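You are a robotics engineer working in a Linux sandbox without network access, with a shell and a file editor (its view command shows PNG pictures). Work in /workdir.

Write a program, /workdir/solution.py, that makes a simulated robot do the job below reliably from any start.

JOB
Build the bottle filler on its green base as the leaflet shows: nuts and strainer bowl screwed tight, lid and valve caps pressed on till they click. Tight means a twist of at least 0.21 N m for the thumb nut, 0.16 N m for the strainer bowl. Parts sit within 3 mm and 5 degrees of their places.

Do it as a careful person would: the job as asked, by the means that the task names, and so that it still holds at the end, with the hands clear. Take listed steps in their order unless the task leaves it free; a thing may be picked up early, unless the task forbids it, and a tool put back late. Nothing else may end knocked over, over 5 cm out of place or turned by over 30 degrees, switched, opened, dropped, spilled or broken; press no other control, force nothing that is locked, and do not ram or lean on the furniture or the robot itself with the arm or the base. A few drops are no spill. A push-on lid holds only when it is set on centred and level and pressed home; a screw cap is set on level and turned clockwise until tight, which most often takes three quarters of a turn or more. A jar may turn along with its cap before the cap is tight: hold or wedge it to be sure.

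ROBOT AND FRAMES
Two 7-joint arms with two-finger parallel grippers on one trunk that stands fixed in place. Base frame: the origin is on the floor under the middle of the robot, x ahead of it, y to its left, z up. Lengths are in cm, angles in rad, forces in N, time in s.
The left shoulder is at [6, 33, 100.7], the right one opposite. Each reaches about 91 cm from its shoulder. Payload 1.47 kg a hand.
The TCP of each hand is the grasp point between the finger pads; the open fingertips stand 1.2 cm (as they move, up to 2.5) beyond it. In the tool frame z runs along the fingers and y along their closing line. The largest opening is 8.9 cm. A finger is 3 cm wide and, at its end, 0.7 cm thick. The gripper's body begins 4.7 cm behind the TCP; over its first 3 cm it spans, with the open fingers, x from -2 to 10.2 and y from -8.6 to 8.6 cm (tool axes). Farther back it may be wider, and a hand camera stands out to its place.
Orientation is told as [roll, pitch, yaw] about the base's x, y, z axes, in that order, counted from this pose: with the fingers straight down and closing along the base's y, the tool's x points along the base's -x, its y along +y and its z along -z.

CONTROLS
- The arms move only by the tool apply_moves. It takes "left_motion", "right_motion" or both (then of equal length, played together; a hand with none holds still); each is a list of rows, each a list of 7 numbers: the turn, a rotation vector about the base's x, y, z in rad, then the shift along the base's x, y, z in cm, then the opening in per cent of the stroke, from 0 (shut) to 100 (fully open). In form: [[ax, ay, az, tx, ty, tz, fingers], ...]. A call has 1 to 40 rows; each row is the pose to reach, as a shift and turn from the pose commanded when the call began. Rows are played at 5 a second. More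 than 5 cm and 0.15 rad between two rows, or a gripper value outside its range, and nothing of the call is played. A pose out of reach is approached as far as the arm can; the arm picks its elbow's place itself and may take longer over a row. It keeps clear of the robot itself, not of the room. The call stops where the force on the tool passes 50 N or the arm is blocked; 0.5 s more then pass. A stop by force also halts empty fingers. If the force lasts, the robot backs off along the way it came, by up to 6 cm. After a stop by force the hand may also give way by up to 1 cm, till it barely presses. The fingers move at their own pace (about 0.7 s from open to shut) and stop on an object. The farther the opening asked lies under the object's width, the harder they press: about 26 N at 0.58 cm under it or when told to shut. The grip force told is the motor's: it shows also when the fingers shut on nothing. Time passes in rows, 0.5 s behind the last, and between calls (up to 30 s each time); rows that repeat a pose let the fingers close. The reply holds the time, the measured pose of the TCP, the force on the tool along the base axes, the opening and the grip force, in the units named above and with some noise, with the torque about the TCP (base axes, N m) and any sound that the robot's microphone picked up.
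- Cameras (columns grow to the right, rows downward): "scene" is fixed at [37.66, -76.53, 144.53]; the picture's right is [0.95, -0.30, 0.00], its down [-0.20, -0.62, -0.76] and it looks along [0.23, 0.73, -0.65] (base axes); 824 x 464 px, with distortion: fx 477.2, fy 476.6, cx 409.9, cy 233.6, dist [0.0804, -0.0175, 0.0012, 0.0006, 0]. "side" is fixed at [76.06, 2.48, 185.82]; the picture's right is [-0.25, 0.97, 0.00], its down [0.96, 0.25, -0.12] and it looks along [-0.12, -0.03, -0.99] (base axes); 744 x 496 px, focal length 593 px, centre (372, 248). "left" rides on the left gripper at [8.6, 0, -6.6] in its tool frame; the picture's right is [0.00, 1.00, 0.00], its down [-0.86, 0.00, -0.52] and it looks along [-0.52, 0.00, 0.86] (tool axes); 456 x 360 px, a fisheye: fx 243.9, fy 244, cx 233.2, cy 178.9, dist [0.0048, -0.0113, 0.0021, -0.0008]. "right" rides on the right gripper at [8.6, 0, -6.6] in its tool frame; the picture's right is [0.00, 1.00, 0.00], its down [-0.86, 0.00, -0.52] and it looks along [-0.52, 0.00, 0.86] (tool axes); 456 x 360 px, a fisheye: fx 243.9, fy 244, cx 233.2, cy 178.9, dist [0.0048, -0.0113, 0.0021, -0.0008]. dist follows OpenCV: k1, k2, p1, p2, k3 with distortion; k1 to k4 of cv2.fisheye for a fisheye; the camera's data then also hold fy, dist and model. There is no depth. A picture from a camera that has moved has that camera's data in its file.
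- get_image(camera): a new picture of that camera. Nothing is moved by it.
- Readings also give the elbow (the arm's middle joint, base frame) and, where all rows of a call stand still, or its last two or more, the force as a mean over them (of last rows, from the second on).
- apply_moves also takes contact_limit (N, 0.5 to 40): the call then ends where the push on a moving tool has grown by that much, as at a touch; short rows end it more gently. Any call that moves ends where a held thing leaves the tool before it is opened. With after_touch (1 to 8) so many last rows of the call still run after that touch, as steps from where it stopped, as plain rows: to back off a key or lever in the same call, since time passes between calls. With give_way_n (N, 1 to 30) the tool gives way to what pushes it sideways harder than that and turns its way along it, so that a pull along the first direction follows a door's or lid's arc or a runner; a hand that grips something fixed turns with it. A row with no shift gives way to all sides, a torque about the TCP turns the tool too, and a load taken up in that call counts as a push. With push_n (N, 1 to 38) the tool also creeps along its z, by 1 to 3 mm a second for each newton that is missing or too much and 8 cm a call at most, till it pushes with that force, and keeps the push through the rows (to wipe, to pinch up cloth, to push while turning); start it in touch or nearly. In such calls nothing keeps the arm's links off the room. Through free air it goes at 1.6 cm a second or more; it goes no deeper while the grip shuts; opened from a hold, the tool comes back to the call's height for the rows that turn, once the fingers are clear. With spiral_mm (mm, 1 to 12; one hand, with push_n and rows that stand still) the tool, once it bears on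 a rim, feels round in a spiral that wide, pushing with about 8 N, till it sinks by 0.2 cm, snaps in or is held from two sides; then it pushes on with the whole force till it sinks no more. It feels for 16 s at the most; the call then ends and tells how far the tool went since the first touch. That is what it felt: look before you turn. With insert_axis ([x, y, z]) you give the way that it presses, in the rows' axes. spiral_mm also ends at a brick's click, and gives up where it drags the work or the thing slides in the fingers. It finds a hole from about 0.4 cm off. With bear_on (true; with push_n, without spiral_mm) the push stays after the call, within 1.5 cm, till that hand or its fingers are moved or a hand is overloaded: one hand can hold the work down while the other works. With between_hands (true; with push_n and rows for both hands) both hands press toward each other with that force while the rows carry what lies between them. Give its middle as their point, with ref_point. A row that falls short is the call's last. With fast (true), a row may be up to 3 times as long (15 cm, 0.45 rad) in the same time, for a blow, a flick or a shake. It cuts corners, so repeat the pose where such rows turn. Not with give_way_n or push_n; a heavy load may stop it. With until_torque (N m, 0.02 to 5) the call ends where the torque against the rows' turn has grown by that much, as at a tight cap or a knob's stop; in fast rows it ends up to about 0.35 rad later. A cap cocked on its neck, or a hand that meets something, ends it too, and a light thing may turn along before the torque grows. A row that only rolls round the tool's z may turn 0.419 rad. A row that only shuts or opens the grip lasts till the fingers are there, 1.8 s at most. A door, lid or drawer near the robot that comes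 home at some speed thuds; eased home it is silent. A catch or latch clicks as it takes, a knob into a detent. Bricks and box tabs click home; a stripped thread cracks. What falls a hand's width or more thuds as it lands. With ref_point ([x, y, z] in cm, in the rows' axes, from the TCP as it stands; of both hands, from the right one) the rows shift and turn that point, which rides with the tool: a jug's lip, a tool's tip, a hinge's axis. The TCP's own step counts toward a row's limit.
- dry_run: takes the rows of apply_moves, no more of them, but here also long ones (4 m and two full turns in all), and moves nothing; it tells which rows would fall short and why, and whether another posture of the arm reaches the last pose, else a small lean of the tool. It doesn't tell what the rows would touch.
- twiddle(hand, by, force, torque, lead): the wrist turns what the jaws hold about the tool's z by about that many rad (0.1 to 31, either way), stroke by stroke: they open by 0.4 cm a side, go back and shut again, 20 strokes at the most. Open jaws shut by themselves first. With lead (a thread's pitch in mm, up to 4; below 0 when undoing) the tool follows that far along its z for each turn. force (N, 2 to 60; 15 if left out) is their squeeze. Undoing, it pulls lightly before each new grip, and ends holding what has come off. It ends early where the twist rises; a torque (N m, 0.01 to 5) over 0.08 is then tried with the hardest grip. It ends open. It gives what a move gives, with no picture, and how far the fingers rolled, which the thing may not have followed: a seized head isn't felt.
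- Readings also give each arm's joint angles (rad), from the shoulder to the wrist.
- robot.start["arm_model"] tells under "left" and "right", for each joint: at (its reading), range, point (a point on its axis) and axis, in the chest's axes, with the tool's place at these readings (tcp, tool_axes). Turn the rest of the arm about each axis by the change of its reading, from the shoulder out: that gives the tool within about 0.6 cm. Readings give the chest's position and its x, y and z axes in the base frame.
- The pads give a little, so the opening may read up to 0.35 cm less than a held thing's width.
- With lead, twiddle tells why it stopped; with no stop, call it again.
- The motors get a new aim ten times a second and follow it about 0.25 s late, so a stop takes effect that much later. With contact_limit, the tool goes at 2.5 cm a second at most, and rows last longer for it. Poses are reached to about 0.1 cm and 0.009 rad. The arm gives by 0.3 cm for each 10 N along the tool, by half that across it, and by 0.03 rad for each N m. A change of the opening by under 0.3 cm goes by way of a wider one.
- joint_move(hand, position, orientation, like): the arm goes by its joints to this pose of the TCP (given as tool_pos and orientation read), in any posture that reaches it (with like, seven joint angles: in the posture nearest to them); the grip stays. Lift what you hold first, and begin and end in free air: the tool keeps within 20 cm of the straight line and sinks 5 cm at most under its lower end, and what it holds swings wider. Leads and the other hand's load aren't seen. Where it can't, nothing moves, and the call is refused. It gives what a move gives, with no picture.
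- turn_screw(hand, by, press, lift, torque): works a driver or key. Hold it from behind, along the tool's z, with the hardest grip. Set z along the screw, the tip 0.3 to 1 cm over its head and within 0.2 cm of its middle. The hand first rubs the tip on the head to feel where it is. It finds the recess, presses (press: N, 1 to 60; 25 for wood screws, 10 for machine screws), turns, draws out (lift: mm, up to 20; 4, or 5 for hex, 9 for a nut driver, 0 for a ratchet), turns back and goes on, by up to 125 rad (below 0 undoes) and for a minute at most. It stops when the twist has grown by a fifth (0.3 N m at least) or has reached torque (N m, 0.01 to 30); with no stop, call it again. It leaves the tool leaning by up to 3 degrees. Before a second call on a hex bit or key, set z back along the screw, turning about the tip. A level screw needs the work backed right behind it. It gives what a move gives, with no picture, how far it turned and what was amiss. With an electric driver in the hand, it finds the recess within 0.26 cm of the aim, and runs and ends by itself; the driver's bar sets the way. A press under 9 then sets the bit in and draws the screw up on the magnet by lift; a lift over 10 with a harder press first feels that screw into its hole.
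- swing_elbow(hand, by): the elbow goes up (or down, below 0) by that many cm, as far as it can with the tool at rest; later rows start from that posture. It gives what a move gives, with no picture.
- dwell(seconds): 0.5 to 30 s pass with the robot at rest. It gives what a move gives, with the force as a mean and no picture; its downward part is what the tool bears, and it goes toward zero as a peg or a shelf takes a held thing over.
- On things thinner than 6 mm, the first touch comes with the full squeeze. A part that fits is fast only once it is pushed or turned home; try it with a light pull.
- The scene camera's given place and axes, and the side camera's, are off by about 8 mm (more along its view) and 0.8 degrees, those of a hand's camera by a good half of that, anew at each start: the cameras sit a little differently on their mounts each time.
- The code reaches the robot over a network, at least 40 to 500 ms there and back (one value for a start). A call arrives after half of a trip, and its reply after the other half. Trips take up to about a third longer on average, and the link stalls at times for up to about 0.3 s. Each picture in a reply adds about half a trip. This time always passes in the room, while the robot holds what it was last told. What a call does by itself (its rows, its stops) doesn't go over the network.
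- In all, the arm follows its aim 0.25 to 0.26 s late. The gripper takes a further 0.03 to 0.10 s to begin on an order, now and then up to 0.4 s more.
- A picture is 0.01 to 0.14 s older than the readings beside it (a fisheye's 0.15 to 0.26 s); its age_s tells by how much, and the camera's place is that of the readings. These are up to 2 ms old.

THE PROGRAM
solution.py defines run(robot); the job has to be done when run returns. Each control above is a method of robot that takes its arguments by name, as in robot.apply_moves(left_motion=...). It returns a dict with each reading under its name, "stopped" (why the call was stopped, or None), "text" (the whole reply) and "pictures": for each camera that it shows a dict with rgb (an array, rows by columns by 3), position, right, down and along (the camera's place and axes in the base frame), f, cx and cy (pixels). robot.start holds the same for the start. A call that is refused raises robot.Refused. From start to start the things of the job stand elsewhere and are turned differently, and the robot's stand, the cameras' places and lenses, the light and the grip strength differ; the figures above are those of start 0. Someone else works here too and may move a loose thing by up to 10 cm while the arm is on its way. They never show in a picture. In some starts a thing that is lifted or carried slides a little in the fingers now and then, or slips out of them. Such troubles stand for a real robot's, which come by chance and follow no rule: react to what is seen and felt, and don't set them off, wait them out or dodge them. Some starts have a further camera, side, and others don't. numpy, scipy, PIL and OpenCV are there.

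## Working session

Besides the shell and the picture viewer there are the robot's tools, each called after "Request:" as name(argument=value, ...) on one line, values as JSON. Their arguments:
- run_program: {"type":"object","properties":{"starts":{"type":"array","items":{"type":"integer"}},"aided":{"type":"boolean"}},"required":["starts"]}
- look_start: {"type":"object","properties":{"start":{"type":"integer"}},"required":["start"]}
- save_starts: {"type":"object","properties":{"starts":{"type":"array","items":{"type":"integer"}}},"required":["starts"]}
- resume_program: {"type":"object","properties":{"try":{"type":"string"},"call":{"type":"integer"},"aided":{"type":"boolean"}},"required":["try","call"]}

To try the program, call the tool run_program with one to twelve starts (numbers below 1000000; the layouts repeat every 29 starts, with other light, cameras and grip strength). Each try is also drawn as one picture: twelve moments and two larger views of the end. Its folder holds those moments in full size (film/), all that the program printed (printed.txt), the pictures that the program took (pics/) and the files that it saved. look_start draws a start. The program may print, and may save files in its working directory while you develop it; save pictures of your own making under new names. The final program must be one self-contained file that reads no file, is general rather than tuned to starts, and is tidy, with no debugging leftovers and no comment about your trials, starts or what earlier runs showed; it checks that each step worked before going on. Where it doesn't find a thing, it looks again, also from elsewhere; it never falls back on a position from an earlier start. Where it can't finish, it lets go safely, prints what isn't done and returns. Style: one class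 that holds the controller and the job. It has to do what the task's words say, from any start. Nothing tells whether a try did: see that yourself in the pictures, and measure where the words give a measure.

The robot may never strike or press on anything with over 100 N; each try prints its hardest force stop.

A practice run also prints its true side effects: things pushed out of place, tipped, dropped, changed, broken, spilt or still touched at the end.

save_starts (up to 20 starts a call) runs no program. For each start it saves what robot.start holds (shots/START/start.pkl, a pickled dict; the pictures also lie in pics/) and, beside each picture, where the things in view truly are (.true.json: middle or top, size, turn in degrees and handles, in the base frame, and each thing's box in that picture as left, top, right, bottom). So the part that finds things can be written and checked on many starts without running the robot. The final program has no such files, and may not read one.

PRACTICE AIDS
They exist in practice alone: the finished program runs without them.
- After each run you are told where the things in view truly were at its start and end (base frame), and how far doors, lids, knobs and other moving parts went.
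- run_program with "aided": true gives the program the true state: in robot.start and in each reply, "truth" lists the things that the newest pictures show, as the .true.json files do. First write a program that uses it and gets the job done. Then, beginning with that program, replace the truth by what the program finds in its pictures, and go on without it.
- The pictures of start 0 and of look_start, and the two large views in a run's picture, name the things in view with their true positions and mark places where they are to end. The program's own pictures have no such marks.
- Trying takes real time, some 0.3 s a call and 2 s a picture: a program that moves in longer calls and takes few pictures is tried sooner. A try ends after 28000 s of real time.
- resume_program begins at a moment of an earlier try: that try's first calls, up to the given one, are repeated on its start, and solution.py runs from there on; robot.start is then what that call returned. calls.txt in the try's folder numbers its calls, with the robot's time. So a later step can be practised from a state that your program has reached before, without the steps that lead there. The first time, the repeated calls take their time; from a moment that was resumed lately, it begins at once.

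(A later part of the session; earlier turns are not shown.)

```bash
cd /workdir; cat src/d_job.py
```

```text
    # ---------------------------------------------------------------- choosing grasps

    @staticmethod
    def grasps(thing, seat):
        """Tool poses in the thing's frame that suit how it rests now and how it is to rest, each with a price,
        the cheapest first. A thing that has fallen over is built in only once it stands again."""
        sort, leans = thing.kind, np.array([lean_of(thing.pose), lean_of(seat.pose)])
        _, _, middle, _, length, half, _ = sort.solids[0]
        if leans.max() < 45:
            found = [(top_grasp(sort.width, sort.hold_above, tilt), (tilt / 16) ** 2) for tilt in range(0, 61, 5)]
            offsets = [] if seat.depth else [0.8, -0.8] + [share * length for share in (0.55, -0.55) if length > 5]
            found += [(shifted(grasp, (by, 0, 0)), price + 3) for by in offsets for grasp, price in found[::2]]
        elif length > 5 or (seat.depth and sort is not SPOUT):
            found = []
        else:
            end = np.eye(4)
            if leans.max() > 150:
                end, middle, leans = frame((0, 0, sort.height), (180, 0, 0)), sort.height - middle, 180 - leans
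            low = 0.3 + seat.depth if leans.min() < 45 else -9.0
            heights = {middle + side * max(0.0, half - 1.4) for side in (-1, 0, 1)}
            found = [(end @ side_grasp(sort.width, low, side * tilt, height, past),
                      (((tilt - leans) / 35) ** 2).sum() + abs(height - middle) / 1.5 + 3 * (past < 0.5))
                     for tilt in (30, 45, 58, 70, 80, 90, 100, 110, 122, 135, 150) for side in (1, -1)
                     for height in heights for past in (min(sort.width / 2 - 0.35, 1.3), 0.4)]
        return sorted(found, key=lambda option: option[1])

    @staticmethod
    def headroom(thing, pose, tool):
        """How far the open hand has to rise until its fingertips are clear of the thing's top."""
        tips = place(tool, hand_shape(thing.kind.width + SPREAD)[1])[:, 2].min()
        return place(pose, thing.kind.skin)[:, 2].max() - tips + 1.0

    def stance_cost(self, hand, thing, pose, grasp, depth):
        """How awkward it is for the open hand to stand round the thing at this pose and to rise from there."""
        tool, before = pose @ grasp, thing.pose
        if abs(tool[2, 1]) > 0.52 or tool[2, 2] > -0.1:
            return np.inf
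        yaw, tilt, roll = tool_angles(tool)
        spare = min(self.spare_reach(hand, shifted(tool, UP * up)) for up in (0, depth + 0.8))
        if abs(yaw - 180) > 130 or abs(roll) > 32 or tilt < -40 or spare < 0.5:
            return np.inf
        room = self.wrist_room(hand, tool)
        if room < 0.12 or abs(tool[1, 3] - self.rest_pose(other_hand(hand))[1, 3]) < 27:
            return np.inf
        rise = way_out(tool) * max(depth + 0.8, self.headroom(thing, pose, tool))
        spare = min(spare, self.spare_reach(hand, shifted(tool, rise)))
        cost = 0.5 * max(0.0, 3 - spare) ** 2 + 50 * max(0.0, 0.35 - room) ** 2 + abs(yaw - 180) / 300 + (roll / 10) ** 2
        thing.pose = pose
        for share in (0, 0.35, 0.7, 1):
            gaps = self.gaps(shifted(tool, rise * share), *hand_shape(thing.kind.width + SPREAD))
            cost += (np.maximum(0, 1.8 - gaps) ** 2).sum() / (1 + 3 * share) if gaps.min() > 0.1 else np.inf
            if np.isinf(cost):
                break
        thing.pose = before
        return cost

    def can_carry(self, plan):
        start = shifted(plan.thing.pose, UP * (plan.thing.sunk + 1.5)) @ plan.grasp
        goal = shifted(plan.seat.pose @ plan.turn, UP * (plan.seat.depth + 0.8)) @ plan.grasp
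        load = Record(thing=plan.thing, grip=inverse(plan.grasp))
        return self.route(plan.hand, self.within_reach(plan.hand, start, 0.3), goal, load, any_way=True) is not None

    def plan(self, thing, seat, whim, known):
        """The cheapest way to take the thing and put it in the seat, or None. A whim varies the choice.
        known keeps the costs of stances from one call to the next."""
        sort, options = thing.kind, []
        yaws = np.arange(0, 360, 10) if sort.turns is None else np.unique((90 + np.array(sort.turns + (180,))) % 360)
        turn, spins = (yaws[None] - yaws[:, None]) % 360, np.array([frame(turn=(0, 0, yaw)) for yaw in yaws])

        def stances(hand, pose, grasps, depth):
            key = hand, pose.tobytes(), grasps[0].tobytes()
            if key not in known:
                known[key] = np.array([self.stance_cost(hand, thing, pose, grasp, depth) for grasp in grasps])
            return known[key]

        def first_sound(limit):
            options.sort(key=lambda option: option.cost)
            while options and options[0].cost < limit:
                option = options.pop(0)
                if self.can_carry(option):
                    return option
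            return None

        for grasp, price in self.grasps(thing, seat):
            best = first_sound(price + 4)
            if best:
                return best
            grasps = spins @ grasp
            for hand in HANDS:
                take = stances(hand, thing.pose, grasps, thing.sunk)
                if np.isinf(take.min()):
                    continue
                cost = take[:, None] + stances(hand, seat.pose, grasps, seat.depth) + np.minimum(turn, 360 - turn) / 300 + price
                cost += whim * (self.random.random() + self.random.random((len(yaws), 1)) + self.random.random(len(yaws)))
                if sort.turns is not None:
                    cost[~np.isin(turn, sort.turns)] = np.inf
                i, k = np.unravel_index(cost.argmin(), cost.shape)
                options.append(Record(thing=thing, hand=hand, grasp=grasps[i], seat=seat, cost=cost[i, k],
                                      turn=frame(turn=(0, 0, turn[i, k]))))
        return first_sound(np.inf)

    def free_spots(self, thing, rest):
        """Other places on the bench, well apart, with room for the thing resting so; the near ones first."""
        spots, chosen = [], []
        for x in np.arange(FRONT + 6, FRONT + 16, 3.0):
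            for y in np.arange(-50, 44, 2.5):
                pose = frame((x, y, self.bench)) @ rest
                room = min(self.gaps(pose, thing.kind.solids, thing.kind.skin, thing, 5.0)[1:], default=5.0)
                away = np.linalg.norm(pose[:2, 3] - thing.pose[:2, 3])
                if room > 3.0 and (x < 62 or abs(y) > 24) and (away > 4 or abs(lean_of(rest) - lean_of(thing.pose)) > 30):
                    spots.append((away + 30 * max(0.0, 5 - room) + 10 * (x < FRONT + 8), pose))
        for _, pose in sorted(spots, key=lambda spot: spot[0]):
            if all(np.linalg.norm(pose[:2, 3] - other[:2, 3]) > 7 for other in chosen):
                chosen.append(pose)
        return chosen

    def better_seats(self, thing):
        """Where a thing can go that can't be built in from where it is: upright if it can be, else lying in
        the open, from where it can be stood up, or at least into the open."""
        sort, lean = thing.kind, lean_of(thing.pose)
        if sort is SPOUT:
            for slot in self.all_of(RACK)[0].pose @ [frame(at) for part, at, _ in RACK_SLOTS if part is SPOUT]:
                if all(np.linalg.norm(other.pose[:3, 3] - slot[:3, 3]) > 2 for other in self.all_of(SPOUT)):
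                    yield new_seat(slot, 6.0)
        elif lean < 125:
            yield from (new_seat(spot) for spot in self.free_spots(thing, np.eye(4))[:8])
        for rest in sort.leans[1:]:
            if lean > max(30, rest - 45):
                spots = [self.free_spots(thing, frame(turn=(0, 0, yaw)) @ resting(sort, rest))[:5]
                         for yaw in ((90, -90, 180) if rest < 180 else (0,))]
                yield from (new_seat(spot) for spot in chain(*zip(*spots)))

    def leads_on(self, thing, stop, seat):
        """Whether a thing that stood upright at this stop could be built in from there."""
        before, (thing.pose, thing.sunk) = (thing.pose, thing.sunk), (stop.pose, stop.depth)
        leads = seat is None or lean_of(stop.pose) > 45 or self.plan(thing, seat, 0.0, {}) is not None
        thing.pose, thing.sunk = before
        return leads

    # ---------------------------------------------------------------- taking and putting

    def pick(self, plan):
        """Looks at the thing from above, grips it and lifts it. Says whether the hand holds it."""
        hand, thing, sort = plan.hand, plan.thing, plan.thing.kind
        expected = thing.pose
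        above = way_out(expected @ plan.grasp) * max(3.0, self.headroom(thing, expected, expected @ plan.grasp))
        self.take_over(hand, sort.width + SPREAD)
        if not self.travel(hand, self.within_reach(hand, shifted(expected @ plan.grasp, above), 0.5)):
            return False
        view = self.look(hand)
        self.take_stock(view)
        pose = None if thing.missed else self.confirm([view], thing)
        if pose is None:
            self.miss(thing)
            return False
        thing.pose = pose
        self.note("pick", hand, thing)
        if any(other.missed for other in self.things) or np.abs(step_to(expected, thing.pose)[3:]).max() > 1.0:
            return False
        pose = thing.pose @ plan.grasp
        if not (self.settle(hand, self.within_reach(hand, shifted(pose, above), 0.3)) and self.lower(hand, pose, 8, 0.5)):
            self.rise(hand, above[2])
            return False
        self.settle(hand, pose)
        if not self.take_hold(plan):
            self.grip(hand, sort.width + SPREAD)
            self.rise(hand, above[2])
            return False
        self.rise(hand, thing.sunk + 1.5)
        thing.sunk = 0.0
        return self.held is not None

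    def take_hold(self, plan):
        """Shuts the fingers on the thing. Says whether their opening and a picture show it held as planned."""
        hand, thing, pose = plan.hand, plan.thing, plan.thing.pose
        self.grip(hand, thing.kind.width - 0.9)
        width, view = self.reading[hand + "_grip_width"], self.look(hand)
        _, turn, _, x, _, z = step_to(np.eye(4), inverse(self.tool(view)) @ pose @ plan.grasp)
        self.held = Record(thing=thing, hand=hand, grip=nudge([x, 0, z, 0, turn, 0]) @ inverse(plan.grasp),
                           width=width, seat=plan.seat, origin=new_seat(pose, thing.sunk))
        seen = self.fit_held(view)
        self.note("gripped", width, self.reading[hand + "_finger_force"], thing, seen)
        if abs(width - thing.kind.width + 0.1) > 0.35 or (seen.agree < 0.52 and seen.count > 30):
            self.held = None
            return False
        thing.pose = self.tool(view) @ self.held.grip
        thing.trace = self.traced(view, thing, seen.pose)
        return True

    def fit_held(self, view, slide=0.0, turn=0.04):
        """Fits the held thing, which can only slide and turn between the pads, near this much lower down."""
        thing, tool = self.held.thing, self.tool(view)
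        axes = tool @ frame((0, 0, fingertip(thing.kind.width) - 0.7))
        doubt = np.array([0.35, 0.02, 0.3, 0, turn, 0] if slide else [0.2, 0.02, 0.25, 0, turn, 0])
        return self.fit([view], thing, doubt, axes, shifted(tool @ self.held.grip, -slide * UP), loyal=0.08)

    def check_grip(self):
        """Measures how the thing sits in the fingers now, by the plainest change that the picture bears out.
        Says whether that is as before."""
        held = self.held
        view = self.look(held.hand)
        result, turned = self.fit_held(view, turn=0.0), self.fit_held(view)
        self.note("turned", result.agree, turned.agree, step_to(self.tool(view) @ held.grip, turned.pose) * (57, 57, 57, 1, 1, 1))
        if turned.agree > result.agree + 0.07:
            result = turned
        if result.agree < 0.68:
            slid = [self.fit_held(view, slide, turn) for turn in (0.0, 0.12) for slide in np.arange(0.01, 3.2, 0.4)]
            best = max(slid, key=lambda fit: fit.agree)
            result = best if best.agree > result.agree + 0.08 else result
        grip = inverse(self.tool(view)) @ result.pose
        change = step_to(held.grip, grip)
        self.note("held", held.thing, self.reading[held.hand + "_grip_width"], change * (57, 57, 57, 1, 1, 1), result.agree)
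        if result.agree < 0.4 or (np.linalg.norm(change[3:]) < 0.2 and np.linalg.norm(change[:3]) < 0.04):
            return True
        held.grip, held.thing.pose = grip, result.pose
        return False

    def carry(self, hand, pose):
        """Carries the held thing to a pose. It may slide on the way, so the grip is checked before each
        narrow stretch, and those are gone by feel. Says whether it got there."""
        path = None
        for _ in range(9):
            if not self.check_grip() or path is None:
                path = self.route(hand, self.aim[hand], pose @ inverse(self.held.grip), self.held)
            done = False
            if path:
                near = np.array([self.clearance(hand, step, self.held) < 2.5 for step in [self.aim[hand]] + path])
                narrow = near[:-1] | near[1:]
                head = np.append(narrow, False).argmin()
                tail = head + np.append(narrow[head:], True).argmax()
                done = self.play(hand, path[:head], contact_limit=6) and self.play(hand, path[head:tail])
                path = path[tail:]
            if done and not path:
                return True
            if not done:
                path = None
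                if not self.held or not self.rise(hand, 1.5):
                    break
        return False

    def seating(self, seat):
        """How high the held thing stands over its seat, whether it is level with it, and whether it is in."""
        self.check_grip()
        pose = self.held.thing.pose
        height, level = pose[2, 3] - seat.pose[2, 3], lean_of(inverse(seat.pose) @ pose) < (1.5 if seat.tray else 5.0)
        return height, level, self.snapped or (level and -0.4 - seat.drop < height <= seat.slack)

    def put(self, plan):
        """Carries the held thing to its seat and sets it in. If it meets a rim, it feels round for the way in;
        a long thing would only tip in the fingers by that, so it is tried again a little to each side."""
        hand, seat, thing = plan.hand, plan.seat, plan.thing
        goal, self.held.seat, self.snapped = seat.pose @ plan.turn, seat, False

        def tool_at(height, aside=(0, 0, 0)):
            return shifted(goal, UP * height + aside) @ inverse(self.held.grip)

        if not (self.carry(hand, shifted(goal, UP * (seat.depth + 0.8))) and self.settle(hand, self.aim[hand])):
            return False
        is_long = thing.kind.hold_above > 5 and seat.depth > 0
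        for aside in place(frame(turn=(0, 0, tool_angles(self.aim[hand])[0])), TRIALS if is_long else TRIALS[:1] * 4):
            self.check_grip()
            if not self.settle(hand, tool_at(seat.depth + 0.5, aside)):
                return False
            self.lower(hand, tool_at(-0.6, aside), 5, 0.2)
            if not self.held:
                return False
            self.note("down", thing, step_to(goal, thing.pose) * (57, 57, 57, 1, 1, 1), self.reading[hand + "_wrist_force"])
            height, level, seated = self.seating(seat)
            if not seat.depth and level:
                return True
            if level and seat.slack < height < seat.depth + (-0.8 if is_long else 1.0) and not seated:
                self.play(hand, [self.aim[hand]] * 2, push_n=8, spiral_mm=2 if is_long else 5, insert_axis=[0, 0, -1])
                self.lose_aim(hand)
                if not self.held:
                    return False
                self.note("felt", thing, step_to(goal, thing.pose) * (57, 57, 57, 1, 1, 1), self.reading[hand + "_wrist_force"])
                height, level, seated = self.seating(seat)
                if seated:
                    self.settle(hand, stepped(self.aim[hand], step_to(self.aim[hand], tool_at(max(height, 0))) / 2))
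            if seated:
                return self.held is not None
            if seat.tray and not level:
                low_end = thing.pose[:3, 2] * (1, 1, 0)
                goal = shifted(goal, 0.15 * low_end / np.linalg.norm(low_end))
            if not self.rise(hand, seat.depth + 0.8 - height):
                return False
        return False

    def let_go(self, hand, thing, seat):
        """Opens the hand and lifts it clear. Says whether the thing is then seen in its seat."""
        if not thing.missed:
            self.held, thing.trace, thing.sunk = None, None, seat.depth
            thing.pose = shifted(seat.pose, (thing.pose[:3, 3] - seat.pose[:3, 3]) * (0.5, 0.5, 0))
            self.grip(hand, thing.kind.width + SPREAD)
            self.rise(hand, max(3.0, self.headroom(thing, thing.pose, self.aim[hand])))
            self.settle(hand, self.aim[hand])
            thing.pose = shifted(thing.pose, -seat.drop * UP)
            self.measure_placed(self.look(hand), thing, seat)
        self.find_missed()
        off = inverse(seat.pose) @ shifted(thing.pose, seat.drop * UP)
        return np.linalg.norm(off[:3, 3]) < 0.4 and lean_of(off) < 1.6

    def measure_placed(self, view, thing, seat):
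        turning = 0.01 * (thing.kind.turns is not None or lean_of(seat.pose) > 45)
        level = self.fit([view], thing, np.array([0.12, 0.12, 0, 0, 0, turning]))
        free = self.fit([view], thing, np.array([0.2, 0.2, 0.2, 0.02, 0.02, turning]), start=level.pose)
        self.note("placed", thing, level, free, seat.pose)
        if seat.tray and lean_of(free.pose) > 1.6 and free.agree > max(level.agree + 0.15, 0.58):
            thing.pose = free.pose
        elif level.agree > 0.45 and free.agree > 0.58:
            thing.pose = level.pose
        else:
            self.miss(thing)

    def put_away(self, plan):
        """Sets a thing that didn't go into its seat down again, resting as it was taken."""
        thing = plan.thing
        for seat in self.better_seats(thing):
            for yaw in sorted(thing.kind.turns or range(0, 360, 30), key=lambda yaw: min(yaw, 360 - yaw)):
                other = Record(thing=thing, hand=plan.hand, seat=seat, turn=frame(turn=(0, 0, yaw)))
                grasp = other.turn @ inverse(self.held.grip)
                if self.stance_cost(plan.hand, thing, seat.pose, grasp, seat.depth) < np.inf:
                    if self.put(other):
                        self.let_go(plan.hand, thing, seat)
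                    if not self.held:
                        return
                    break
        raise RuntimeError("can't set the " + thing.kind.name + " down")

    def carry_out(self, plan):
        """Moves a thing as planned and fastens it. Says whether it is then seen in its seat."""
        thing, seat = plan.thing, plan.seat
        self.note("plan", plan.hand, thing, thing.pose @ plan.grasp, seat.pose @ plan.turn @ plan.grasp, plan.cost)
        if not (self.pick(plan) and self.put(plan)):
            if self.held:
                self.put_away(plan)
            return False
        self.checkpoint(plan=plan)
        unpressed = new_seat(shifted(seat.pose, UP * (thing.pose[2, 3] - seat.pose[2, 3])), seat.depth)
        home = not seat.snaps or self.press_home(plan)
        return self.let_go(plan.hand, thing, seat if home else unpressed) and home

    def rearrange(self, thing, seat, whim):
        """Moves a thing to a place from where it is easier to take to its seat, or else a loose thing that
        is in the way. Says whether the thing then stands upright there."""
        def gap(other):
            return distance(other.kind.solids, place(inverse(other.pose) @ thing.pose, thing.kind.skin)).min()

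        loose = sorted((other for other in self.things if not other.built and not other.sunk), key=gap)
        for other in [thing] + [other for other in loose if other is not thing and gap(other) < 5]:
            known = {}
            for stop in self.better_seats(other):
                plan = self.plan(other, stop, whim, known)
                if plan and (other is not thing or self.leads_on(thing, stop, seat)):
                    return self.carry_out(plan) and other is thing and lean_of(thing.pose) < 45
        raise RuntimeError("can't get hold of the " + thing.kind.name)

    def install(self, sort, seat):
        """Takes a loose thing of this sort and builds it in. Once one is chosen, it stays with that one."""
        self.find_missed()
        loose, whim = self.all_of(sort, built=False), 0.0
        for _ in range(12):
            known = {}
            plans = [self.plan(thing, seat, whim, known) for thing in loose if lean_of(thing.pose) < 45]
            plan = min(filter(None, plans), key=lambda plan: plan.cost, default=None)
            if plan and self.carry_out(plan) and (not seat.screw or self.screw_tight(plan.thing, seat, *seat.screw)):
                plan.thing.built = True
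                return
            loose = [plan.thing if plan else min(loose, key=lambda thing: thing.pose[0, 3])]
            whim = 0.0 if not plan and self.rearrange(loose[0], seat, whim) else min(whim + 0.5, 2.0)
            self.find_missed()
        raise RuntimeError("can't fit the " + sort.name)

    # ---------------------------------------------------------------- fastening

    def twiddle(self, hand, by, pitch, **options):
        """Turns what is between the jaws along its thread. Says how far, and whether the twist stopped it."""
        text = self.call("twiddle", hand=hand, by=by, force=20, lead=10 * pitch * np.sign(by), **options)["text"]
        self.lose_aim(hand)
        self.note("twiddle", self.measured(hand), self.reading[hand + "_grip_width"])
        rolled = re.search(r"rolled: *(-?[\d.]+)", text)
        return abs(float(rolled.group(1))) if rolled else 0.0, "rose to the torque" in text

    def screw_tight(self, thing, seat, torque, pitch, thread):
        """Turns a part down from the start of its thread, with the hand that reaches it from straight above.
        Says whether it went all the way and then took the torque twice running. If not, it is undone again."""
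        sort, travel, stops = thing.kind, 0.0, 0
        start = frame(thing.pose[:3, 3], (0, 0, 180)) @ top_grasp(sort.width, sort.hold_above, 0)
        hand = max(HANDS, key=lambda hand: self.spare_reach(hand, start))
        above = self.within_reach(hand, shifted(start, UP * self.headroom(thing, thing.pose, start)), 0.5)
        self.take_over(hand, sort.width + SPREAD)
        if not (self.travel(hand, above) and self.lower(hand, start, 8, 0.5)):
            return False
        while stops < 2 and travel < 1.8 * thread:
            self.settle(hand, tool_frame(start[:3, 3] - UP * min(thread, travel), tool_angles(self.aim[hand])[0]))
            rolled, stopped = self.twiddle(hand, 14, pitch, torque=torque)
            stops = (stops if rolled < 1.5 else 0) + stopped
            travel += pitch * max(rolled, 0.0 if stopped else 4.0) / (2 * np.pi)
        tight = stops == 2 and travel > 0.75 * thread
        if not tight:
            self.twiddle(hand, -min(31.0, 2 * np.pi * travel / pitch + 3), pitch)
            self.grip(hand, sort.width + SPREAD)
        self.settle(hand, tool_frame(self.aim[hand][:3, 3], 180))
        sunk = thread * tight
        return self.let_go(hand, thing, new_seat(shifted(seat.pose, -sunk * UP), seat.depth + sunk)) and tight

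    def press_home(self, plan):
        """Presses the held part down; if the grip is too weak for that, with the fingertips on its top.
        Says whether it was heard to snap on."""
        hand, thing, sort = plan.hand, plan.thing, plan.thing.kind
        for force in (12, 20):
            if self.held and not self.snapped:
                self.lower(hand, shifted(self.aim[hand], -0.7 * UP), force, 0.1)
                self.note("pressed", thing, self.reading[hand + "_wrist_force"], self.reading[hand + "_finger_force"])
        if self.held and not self.snapped:
            self.held = None
            yaw, tilt, _ = tool_angles(self.aim[hand])
            top = sort.solids[0, 2] + sort.solids[0, 5]
            over = frame(plan.seat.pose[:3, 3], (0, 0, yaw)) @ top_grasp(0.4 * sort.width, top + 1.0, tilt)
            self.grip(hand, sort.width + SPREAD)
            if self.settle(hand, over):
                self.grip(hand, 0.4 * sort.width)
                self.lower(hand, shifted(over, -2.0 * UP), 25, 0.1)
                self.note("fingertips", self.measured(hand), over, self.reading[hand + "_wrist_force"])
                self.settle(hand, over)
        return self.snapped

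    # ---------------------------------------------------------------- the job

    def built_at(self, sort, y):
        """The built thing of this sort that is nearest to this place along the base."""
        at = place(self.base.pose, (0, y, 0))
        return min(self.all_of(sort, built=True), key=lambda thing: np.linalg.norm(thing.pose[:2, 3] - at[:2]))

    def toward_plan(self, pose, y):
        """The pose drawn a little toward its place on the base, so that the play of the parts doesn't add up."""
        return shifted(pose, (place(self.base.pose, (0, y, 0)) - pose[:3, 3]) * (0.35, 0.35, 0))

    def add(self, sort, holder, y, offset, z, depth, **options):
        """Builds a part in at this place along the base: at an offset and a height on its holder."""
        self.install(sort, new_seat(self.toward_plan(self.built_at(holder, y).pose @ frame((0, offset, z)), y),
                                    depth, **options))

    def fetch_nuts(self):
        """Brings the nuts to the front while the way over the base is still open."""
        for nut in sorted(self.all_of(NUT), key=lambda nut: -nut.pose[1, 3]):
            for attempt in range(10):
                self.find_missed()
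                if self.rearrange(nut, None, 0.3 * attempt):
                    break

    def add_manifold(self):
        left, right = (place(self.toward_plan(self.built_at(COLUMN, y).pose, y), (0, 0, 13)) for y in SOCKETS)
        yaw = np.degrees(np.arctan2(right[0] - left[0], left[1] - right[1]))
        self.install(MANIFOLD, new_seat(frame((left + right) / 2, (0, 0, yaw)), 4.0))

    def steps(self):
        """The job in the leaflet's order: what is to be done, and how."""
        middle = STATIONS[1]
        yield "survey", self.survey
        yield "drip pan", partial(self.add, PAN, BASE, middle, middle, PLATE, 0.55, slack=0.3, tray=True)
        yield "bottle nest", partial(self.add, NEST, PAN, middle, 0, 0.4, 1.4, tray=True)
        for y in STATIONS:
            yield "bottle", partial(self.add, BOTTLE, NEST, y, y - middle, 0.4, 2.4)
        yield "fetching the nuts", self.fetch_nuts
        for y in SOCKETS:
            yield "column", partial(self.add, COLUMN, BASE, y, y, PLATE, 3.2)
        yield "manifold", self.add_manifold
        for y in SOCKETS:
            yield "thumb nut", partial(self.add, NUT, COLUMN, y, 0, 16.31, 0.69, slack=0.44, screw=(0.3, 0.125, 0.76))
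        yield "strainer bowl", partial(self.add, BOWL, MANIFOLD, INLET, INLET, 3.15, 0.65, slack=0.35, screw=(0.24, 0.2, 0.6))
        yield "strainer", partial(self.add, STRAINER, BOWL, INLET, 0, 3.3, 2.6, slack=0.8, drop=1.35)
        yield "lid", partial(self.add, LID, BOWL, INLET, 0, 5.1, 0.9, slack=0.55, snaps=True)
        for y in STATIONS[::-1]:
            yield "spout", partial(self.add, SPOUT, MANIFOLD, y, y, 2.55 - 6.0, 6.0)
        for y in STATIONS[::-1]:
            yield "valve cap", partial(self.add, CAP, SPOUT, y, 0, 7.4, 1.2, slack=0.6, snaps=True)
        yield "last look", self.inspect

    def inspect(self):
        """Looks the finished filler over from the front. Parts that other parts hide were checked as they went in."""
        views = [self.look_at(hand, place(self.base.pose, (0, y, 12)), 180, 28.0, 55) for hand, y in zip(HANDS, (6, -6))]
        views = [view for view in views if view]
        for thing in self.things:
            if thing.kind.width:
                result = self.fit(views, thing, np.array([0.1, 0.1, 0.1, 0, 0, 0]))
                self.note("inspected", thing, result)
                if result.count > 40 and result.agree < 0.4:
                    print("The", thing.kind.name, "doesn't show in its place.")

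    def withdraw(self):
        """Sets down what is still held, and takes the hands clear."""
        if self.held:
            hand, thing = self.held.hand, self.held.thing
            self.lower(hand, shifted(self.aim[hand], UP * (self.bench - 0.5 - thing.pose[2, 3])), 4)
            self.held = None
            self.grip(hand, thing.kind.width + SPREAD)
        for hand in HANDS:
            self.park(hand)

    def work(self):
        """Does the job. Where it can't finish, it lets go safely and prints what isn't done."""
        steps = list(self.steps())
        try:
            for _, step in steps[self.done:]:
                step()
                self.done += 1
                self.checkpoint()
            print("Done: the bottle filler is built.")
        except Exception as trouble:
            self.note("Trace", __import__("traceback").format_exc()[-500:])
            print(f"Not done ({trouble}):", ", ".join(name for name, _ in steps[self.done:]))
        try:
            self.withdraw()
        except Exception as trouble:
            print(f"Not done ({trouble}): taking the hands clear")


def run(robot):
    BottleFiller(robot).work()
```

```bash
cd /workdir; cat src/a_head.py
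```

```text
"""Builds the bottle filler on its green base, in the order of the leaflet.

The hand cameras are calibrated on the base. Parts are found by their colour and
measured by fitting their edges: on the bench, in the fingers and once in place.
Lengths are in cm; yaw, tilt and lean are in degrees.
"""
import re
from functools import lru_cache, partial
from itertools import chain
from types import SimpleNamespace as Record

import cv2
import numpy as np
from scipy.ndimage import gaussian_filter1d
from scipy.optimize import least_squares
from scipy.spatial.transform import Rotation
from scipy.special import ndtr

HANDS = ("left", "right")
UP = np.array([0.0, 0.0, 1.0])
FINGERS_DOWN = np.diag([-1.0, 1.0, -1.0])
FLIPS = ((1, 1, 1), (1, -1, -1), (-1, -1, 1), (-1, 1, -1))
WRIST = (0.0, 0.0, -24.7)
STROKE = 8.9
SPREAD = 1.0
FRONT = 50.5
LANE = 63.5
WALL = 60.0
TRIALS = [(0.25 * x, 0.2 * y, 0) for x, y in ((0, 0), (1, 0), (-1, 0), (0, 1), (0, -1), (2, 0), (-2, 0),
                                              (1, 1), (-1, -1), (1, -1), (-1, 1))]
SHOULDERS = {"left": (6.0, 33.0, 0.0), "right": (6.0, -33.0, 0.0)}


def other_hand(hand):
    return HANDS[1 - HANDS.index(hand)]


def frame(position=(0, 0, 0), turn=(0, 0, 0)):
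    """A pose from a position and turns about x, y and z."""
    pose = np.eye(4)
    pose[:3, :3] = Rotation.from_euler("xyz", turn, degrees=True).as_matrix()
    pose[:3, 3] = position
    return pose


def tool_frame(position, yaw, tilt=0.0, roll=0.0):
    """A hand's pose. With a tilt above 0 the fingers point toward the camera's side."""
    pose = frame(position, (roll, tilt, yaw))
    pose[:3, :3] = pose[:3, :3] @ FINGERS_DOWN
    return pose


def tool_angles(pose):
    roll, tilt, yaw = Rotation.from_matrix(pose[:3, :3] @ FINGERS_DOWN).as_euler("xyz", degrees=True)
    return np.array([yaw % 360, tilt, roll])


def nudge(step):
    """A pose from a shift and a rotation vector."""
    pose = np.eye(4)
    pose[:3, :3] = Rotation.from_rotvec(np.array(step[3:6], float)).as_matrix()
    pose[:3, 3] = step[:3]
    return pose


def shifted(pose, by):
    pose = pose.copy()
    pose[:3, 3] += by
    return pose


def place(pose, points):
    points = np.asarray(points)
    return (points.reshape(-1, 3) @ pose[:3, :3].T + pose[:3, 3]).reshape(points.shape)


def inverse(pose):
    return np.linalg.inv(pose)


def yaw_of(pose):
    return np.degrees(np.arctan2(pose[1, 0], pose[0, 0]))


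def lean_of(pose):
    return np.degrees(np.arccos(np.clip(pose[2, 2], -1, 1)))


def box(hx, hy, z0, z1, x=0.0, y=0.0):
    """A solid: middle, half sizes and whether it is round."""
    return x, y, (z0 + z1) / 2, hx, hy, (z1 - z0) / 2, False


def drum(radius, z0, z1, x=0.0, y=0.0):
    return x, y, (z0 + z1) / 2, radius, radius, (z1 - z0) / 2, True


def line(start, end, spacing=0.4):
    """Points along an edge, each with the edge's direction."""
    start, end = np.array(start, float), np.array(end, float)
    length = np.linalg.norm(end - start)
    count = max(2, int(length / spacing))
    points = start + (end - start) * ((np.arange(count) + 1) / (count + 1))[:, None]
    return np.hstack([points, np.tile((end - start) / length, (count, 1))])


def ring(radius, z, x=0.0, y=0.0, spacing=0.22):
    angle = np.linspace(0, 2 * np.pi, max(8, int(2 * np.pi * radius / spacing)), endpoint=False)
    cos, sin, zero = np.cos(angle), np.sin(angle), 0 * angle
    return np.column_stack([x + radius * cos, y + radius * sin, z + zero, -sin, cos, zero])


def oblong(hx, hy, z, x=0.0, y=0.0, spacing=0.4):
    corners = [(x + a * hx, y + b * hy, z) for a, b in ((1, 1), (-1, 1), (-1, -1), (1, -1))]
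    return np.vstack([line(corners[i - 1], corners[i], spacing) for i in range(4)])


def outline(solid, z, grow=0.0, spacing=1.0):
    x, y, _, hx, hy, _, is_round = solid
    if is_round:
        return ring(hx + grow, z, x, y, spacing)[:, :3]
    corners = [(x + a * (hx + grow), y + b * (hy + grow), z) for a in (-1, 1) for b in (-1, 1)]
    return np.vstack([corners, oblong(hx + grow, hy + grow, z, x, y, spacing)[:, :3]])


def skin(solid, spacing=1.2, grow=0.0):
    """Points on a solid's surface."""
    x, y, z, _, _, hz, _ = solid
    hz = max(hz + grow, 0.0)
    levels = np.linspace(z - hz, z + hz, 2 + int(2 * hz / spacing))
    return np.vstack([outline(solid, level, grow, spacing) for level in levels] + [[x, y, z - hz], [x, y, z + hz]])


@lru_cache(maxsize=None)
def hull(solid):
    return np.vstack([outline(solid, solid[2] + side * solid[5], 0.1, 2.0) for side in (-1, 1)])


def distance(solids, points):
    """How far each point lies outside the nearest solid; below 0 inside."""
    offset = np.abs(points[..., None, :] - solids[:, :3])
    radius = solids[:, 3] * solids[:, 6]
    ex, ey = offset[..., 0] - solids[:, 3] + radius, offset[..., 1] - solids[:, 4] + radius
    flat = np.hypot(np.maximum(ex, 0), np.maximum(ey, 0)) + np.minimum(np.maximum(ex, ey), 0) - radius
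    high = offset[..., 2] - solids[:, 5]
    return (np.hypot(np.maximum(flat, 0), np.maximum(high, 0)) + np.minimum(np.maximum(flat, high), 0)).min(-1)


def blocked(solids, eye, points, grow):
    """The share of the way from each point to the eye that lies behind a solid; 0 where the way is free."""
    ray = (eye - points)[:, None] + 1e-9
    start = points[:, None] - solids[:, :3]
    half = solids[:, 3:6] + grow
    first, second = (-half - start) / ray, (half - start) / ray
    enter, leave = np.minimum(first, second).max(-1), np.maximum(first, second).min(-1)
    a = (ray[..., :2] ** 2).sum(-1)
    b = (ray[..., :2] * start[..., :2]).sum(-1)
    root = np.sqrt(np.maximum(b * b - a * ((start[..., :2] ** 2).sum(-1) - half[:, 0] ** 2), 0))
    is_round = solids[:, 6] > 0
    enter = np.where(is_round, np.maximum(enter, (-b - root) / a), enter)
    leave = np.where(is_round, np.minimum(leave, (-b + root) / a), leave)
    return np.where((leave > np.maximum(enter, 0)) & (enter < 1), leave, 0).max(1)


def shell(solids):
    """Points spread evenly over the outside of some solids, each with its outward direction."""
    solids = np.array(solids, float)
    low, high = (solids[:, :3] - solids[:, 3:6]).min(0), (solids[:, :3] + solids[:, 3:6]).max(0)
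    points = np.random.default_rng(0).uniform(low - 0.1, high + 0.1, (20000, 3))
    points = points[np.abs(distance(solids, points) - 0.05) < 0.05]
    slopes = distance(solids, points[:, None] + 0.01 * np.eye(3)) - distance(solids, points)[:, None]
    return np.hstack([points, slopes / 0.01])


def fingertip(opening):
    """How far the fingertips stand beyond the TCP: the fingers swing on links."""
    return np.sqrt(5.5 ** 2 - (opening / 2 - 0.9) ** 2) - 3.0


def hand_solids(opening):
    """The fingers, body and camera of a hand, in its tool frame."""
    tip, inner = fingertip(opening), opening / 2
    solids = []
    for side in (-1, 1):
        solids += [box(1.55, 0.37, tip - 4.0, tip, y=side * (inner + 0.37)),
                   box(1.0, 0.35, tip - 4.0, tip - 1.1, y=side * (inner + 1.0)),
                   box(1.5, 0.95, tip - 7.0, tip - 4.0, y=side * (inner + 1.0)),
                   box(0.9, 0.8, tip - 7.0, tip - 4.6, y=side * (inner + 2.5)),
                   box(0.8, 0.8, tip - 8.0, tip - 5.8, y=side * (inner + 3.9))]
    return solids + [box(2.7, 5.2, -9.0, -4.7, x=0.3), box(3.6, 5.0, -15.0, -9.0), drum(4.4, -28.0, -15.0),
                     box(1.3, 2.0, -12.0, -8.3, x=-4.3), box(1.9, 1.7, -10.0, -6.3, x=9.3)]


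@lru_cache(maxsize=None)
def hand_shape(opening):
    solids = hand_solids(opening)
    return np.array(solids, float), np.vstack([skin(solid, 0.6 if solid[4] < 0.5 else 2.0) for solid in solids])


def between(start, end, pace, turn=0.13):
    """Evenly spaced tool poses up to end. The yaw never passes 0, where the wrist has its stop."""
    angles = tool_angles(start), tool_angles(end)
    shift = end[:3, 3] - start[:3, 3]
    count = int(max(np.linalg.norm(shift) / pace, np.radians(np.abs(angles[1] - angles[0]).sum()) / turn)) + 1
    return [tool_frame(start[:3, 3] + share * shift, *(angles[0] + share * (angles[1] - angles[0])))
            for share in np.arange(1, count + 1) / count]


def step_to(start, end):
    """The rotation vector and the shift, along the base's axes, from one pose to another."""
    return np.r_[Rotation.from_matrix(end[:3, :3] @ start[:3, :3].T).as_rotvec(), end[:3, 3] - start[:3, 3]]


def stepped(pose, step):
    return shifted(frame(pose[:3, 3]) @ nudge([0, 0, 0, *step[:3]]) @ frame(-pose[:3, 3]) @ pose, step[3:])


def top_grasp(width, low, tilt):
    """A tool pose whose pads, shut to this width, span the z axis with their low corner at the given height."""
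    pose, tip = tool_frame((0, 0, 0), 0, tilt), fingertip(width)
    across, *corners = place(pose, [(-0.8 * np.clip(tilt / 30, -1, 1), 0, tip), (-1.5, 0, tip), (1.5, 0, tip)])
    return shifted(pose, (-across[0], 0, low - min(corner[2] for corner in corners)))


def side_grasp(width, low, tilt, height, past):
    """A tool pose whose pads reach only so far past the z axis: about this height on it, but not below low."""
    pose, side = tool_frame((0, 0, 0), 0, tilt), -np.sign(tilt)
    pad = place(pose, np.mgrid[-1.5:1.6:0.25, 0:1, -2.5:0.1:0.25].reshape(3, -1).T + UP * fingertip(width))
    beyond = side * pad[:, 0] - (side * pad[:, 0]).max() + past
    return shifted(pose, (side * beyond[0] - pad[0, 0], 0, max(height - pad[beyond > 0, 2].mean(), low - pad[:, 2].min())))


def way_out(tool):
    """The steepest direction in which open fingers come off what they stand round."""
    out = UP - tool[2, 1] * tool[:3, 1]
    return out / np.linalg.norm(out)


def kind(name, colour, solids, edges, walls=(), patch=None, turns=(0,), leans=(0,), grip=(None, None)):
    """A sort of thing, with its origin under its middle and its length along y.

    edges and walls (radius, from, to) are what a camera sees of it; patch is the solid that shows its
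    colour; turns are the yaws at which it looks the same (None: all) and leans those at which it can
    be let go. grip is the width that the fingers span, on the first solid, and the height that they
    have to stay above to build it in.
    """
    patch = patch or solids[0]
    spacing, slack = max(0.8, max(patch[3:6]) / 6), max(0.2, patch[3] / 12, patch[4] / 40)
    points = np.vstack([skin(solid, 1.5 * spacing) for solid in solids])
    return Record(name=name, colour=colour, solids=np.array(solids, float), edges=np.vstack(edges), walls=walls,
                  skin=points, middle=(points.max(0) + points.min(0)) / 2, half=np.ptp(points, axis=0) / 2,
                  shell=shell(solids), core=skin(patch, spacing, -slack), height=points[:, 2].max(), turns=turns, leans=leans,
                  halo=np.array([outline(patch, patch[2] + side * patch[5], slack + 0.5, spacing) for side in (-1, 1)]),
                  width=grip[0], hold_above=grip[1])


def resting(sort, lean):
    """The pose of a thing that rests at this lean on the plane z = 0."""
    pose = frame(turn=(0, lean, 0))
    if sort is LEAFLET:
        return shifted(pose, 0.6 * UP)
    return shifted(pose, (-place(pose, sort.core)[:, 0].mean(), 0, -place(pose, sort.skin)[:, 2].min()))


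def new_thing(sort, pose, sunk=0.0):
    """sunk is how deep it stands in its holder; trace, its edges as the camera saw them when it was gripped;
    missed, once it isn't where it was last seen, says near what point and in which seats to look for it."""
    return Record(kind=sort, pose=pose, sunk=sunk, missed=None, built=sort.width is None, trace=None)


def new_seat(pose, depth=0.0, slack=0.5, drop=0.0, tray=False, snaps=False, screw=None):
    """Where a thing is to be let go. depth is how far it goes in, slack how high it may stop and still be in,
    and drop how far it sinks from there by itself. In a tray, one end may catch on the rim. screw holds the
    torque, the pitch and the length of a thread. A seat without depth is a spot on the bench."""
    return Record(pose=pose, depth=depth, slack=slack, drop=drop, tray=tray, snaps=snaps, screw=screw)


SOCKETS = (13.5, -13.5)
STATIONS = (-9.0, -3.5, 2.0)
INLET = 7.75
PLATE = 1.0

BASE = kind("base", "green",
            [box(4.5, 17, 0, PLATE), box(3.4, 8.45, PLATE, 1.55, y=-3.5)]
            + [box(1.8, 1.8, PLATE, 4.2, y=y) for y in SOCKETS],
            [oblong(4.47, 16.97, 0.88, spacing=0.6), oblong(0.83, 2.83, PLATE, -2.18, 8.4, 0.3),
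             oblong(3.37, 8.46, 1.48, y=-3.5, spacing=0.8), oblong(3.04, 8.03, 1.41, y=-3.5, spacing=0.8)]
            + [oblong(half, half, z, y=y) for y in SOCKETS for half, z in ((1.79, 4.07), (1.39, 4.17))]
            + [ring(0.33, PLATE, x, y) for x in (-3.51, 3.51) for y in (-16.09, 16.09)])
LEAFLET = kind("leaflet", "paper", [box(14.9, 20.8, -0.4, 0, x=14.9)], [oblong(14.9, 20.8, 0, x=14.9, spacing=0.8)],
               leans=(-60,))
RACK = kind("rack", "brown", [box(2.0, 7.4, 0, 7.0), box(2.0, 4.9, 0, 3.8, y=12.3)],
            [oblong(2.0, 7.4, 7.0), oblong(2.0, 4.9, 3.8, y=12.3)] + [ring(1.27, 8.3, y=y) for y in (-4.8, 0, 4.8)])
PAN = kind("drip pan", "orange", [box(2.8, 7.8, 0, 1.8)],
           [oblong(2.8, 7.83, 1.65), oblong(2.52, 7.52, 1.7, spacing=0.6)], turns=(0, 180), grip=(5.6, 0.85))
NEST = kind("bottle nest", "dark", [box(2.4, 7.4, 0, 2.8)],
            [oblong(2.39, 7.38, 2.72), oblong(2.39, 7.38, 0.03)]
            + [ring(1.7, 2.8, y=y, spacing=0.35) for y in (-5.5, 0, 5.5)], turns=(0, 180), grip=(4.8, 1.7))
BOTTLE = kind("bottle", "pale", [drum(1.5, 0, 5.4), drum(1.15, 5.4, 6.6), drum(0.92, 6.6, 8.2)],
              [ring(1.44, 0.15), ring(1.49, 3.05), ring(1.5, 5.1), ring(0.9, 8.2)],
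              walls=[(1.5, 0.4, 5.2), (0.92, 7.0, 8.1)], turns=None, leans=(0, 90), grip=(3.0, 3.0))
COLUMN = kind("column", "steel", [box(1.25, 1.25, 0, 13), drum(0.4, 13, 17)],
              [oblong(1.23, 1.23, 12.95, spacing=0.25), ring(0.36, 16.9)]
              + [line((x, y, 0), (x, y, 13), 0.6) for x in (-1.23, 1.23) for y in (-1.23, 1.23)],
              walls=[(0.4, 13.2, 16.8)], turns=(0, 90, 180, 270), leans=(0, 90), grip=(2.5, 10.6))
MANIFOLD = kind("manifold", "white", [box(1.8, 15.5, 0, 2.55), drum(0.85, 2.55, 3.8, y=INLET)],
                [oblong(1.82, 15.52, 2.52, spacing=0.6), ring(0.56, 3.75, y=INLET), ring(0.85, 3.7, y=INLET)]
                + [ring(0.55, 2.55, y=y) for y in SOCKETS] + [ring(1.02, 2.55, y=y) for y in STATIONS],
                patch=box(1.8, 15.5, 2.3, 2.55), leans=(0, 90, 180, 270), grip=(3.6, 0.35))
NUT = kind("thumb nut", "dark", [drum(1.52, 0.62, 1.7), drum(0.92, 0, 0.62)],
           [ring(1.48, 1.58), ring(0.36, 1.66), ring(1.52, 0.66), ring(0.92, 0.02), ring(0.46, 0.02)],
           walls=[(1.52, 0.7, 1.5)], turns=None, leans=(0, 90, 180), grip=(3.05, 0.3))
BOWL = kind("strainer bowl", "pale", [drum(2.6, 1.4, 5.9), drum(1.9, 0, 1.4)],
            [ring(2.6, 5.85), ring(2.38, 5.9), ring(2.52, 1.42), ring(1.9, 0.05)], walls=[(2.6, 1.8, 5.7)],
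            turns=None, leans=(0, 90, 180), grip=(5.2, 2.4))
STRAINER = kind("strainer", "orange", [drum(2.2, 0, 3.8)], [ring(2.17, 3.72), ring(1.87, 3.78), ring(2.2, 3.15)],
                walls=[(2.15, 0.4, 3.4)], patch=drum(2.2, 3.5, 3.8), turns=None, leans=(0, 90, 180),
                grip=(4.4, 2.7))
LID = kind("lid", "blue", [drum(2.87, 0, 1.3), drum(0.6, 1.3, 3.6)],
           [ring(2.85, 1.22), ring(2.87, 0.03), ring(0.31, 3.6), ring(0.75, 1.3)],
           walls=[(2.87, 0.1, 1.1), (0.56, 1.6, 3.4)], turns=None, leans=(0, 50, 90, 136), grip=(5.74, 0.25))
SPOUT = kind("spout", "brass", [drum(1.3, 6.0, 7.4), drum(0.5, 7.4, 8.6), drum(0.9, 3.2, 6.0), drum(0.4, 0, 3.2)],
             [ring(1.26, 7.33), ring(0.47, 8.45), ring(1.3, 6.05)], walls=[(1.3, 6.1, 7.2), (0.5, 7.5, 8.4)],
             turns=None, leans=(0, 81.5), grip=(2.6, 6.25))
CAP = kind("valve cap", "red", [drum(1.48, 0.6, 2.0), drum(1.1, 0, 0.6)],
           [ring(1.46, 1.8), ring(1.46, 0.65), ring(1.05, 0.02), ring(0.52, 0.02)], walls=[(1.47, 0.7, 1.7)],
           turns=None, leans=(0, 90, 180), grip=(2.95, 0.5))

LOOSE = [(PAN, 1), (NEST, 1), (MANIFOLD, 1), (BOWL, 1), (LID, 1), (STRAINER, 1), (BOTTLE, 3), (NUT, 2), (CAP, 3)]
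RACK_SLOTS = [(COLUMN, (0, y, 0.6), 3.2) for y in (9.8, 15.0)] + [(SPOUT, (0, y, 1.0), 6.0) for y in (-4.8, 0, 4.8)]
```

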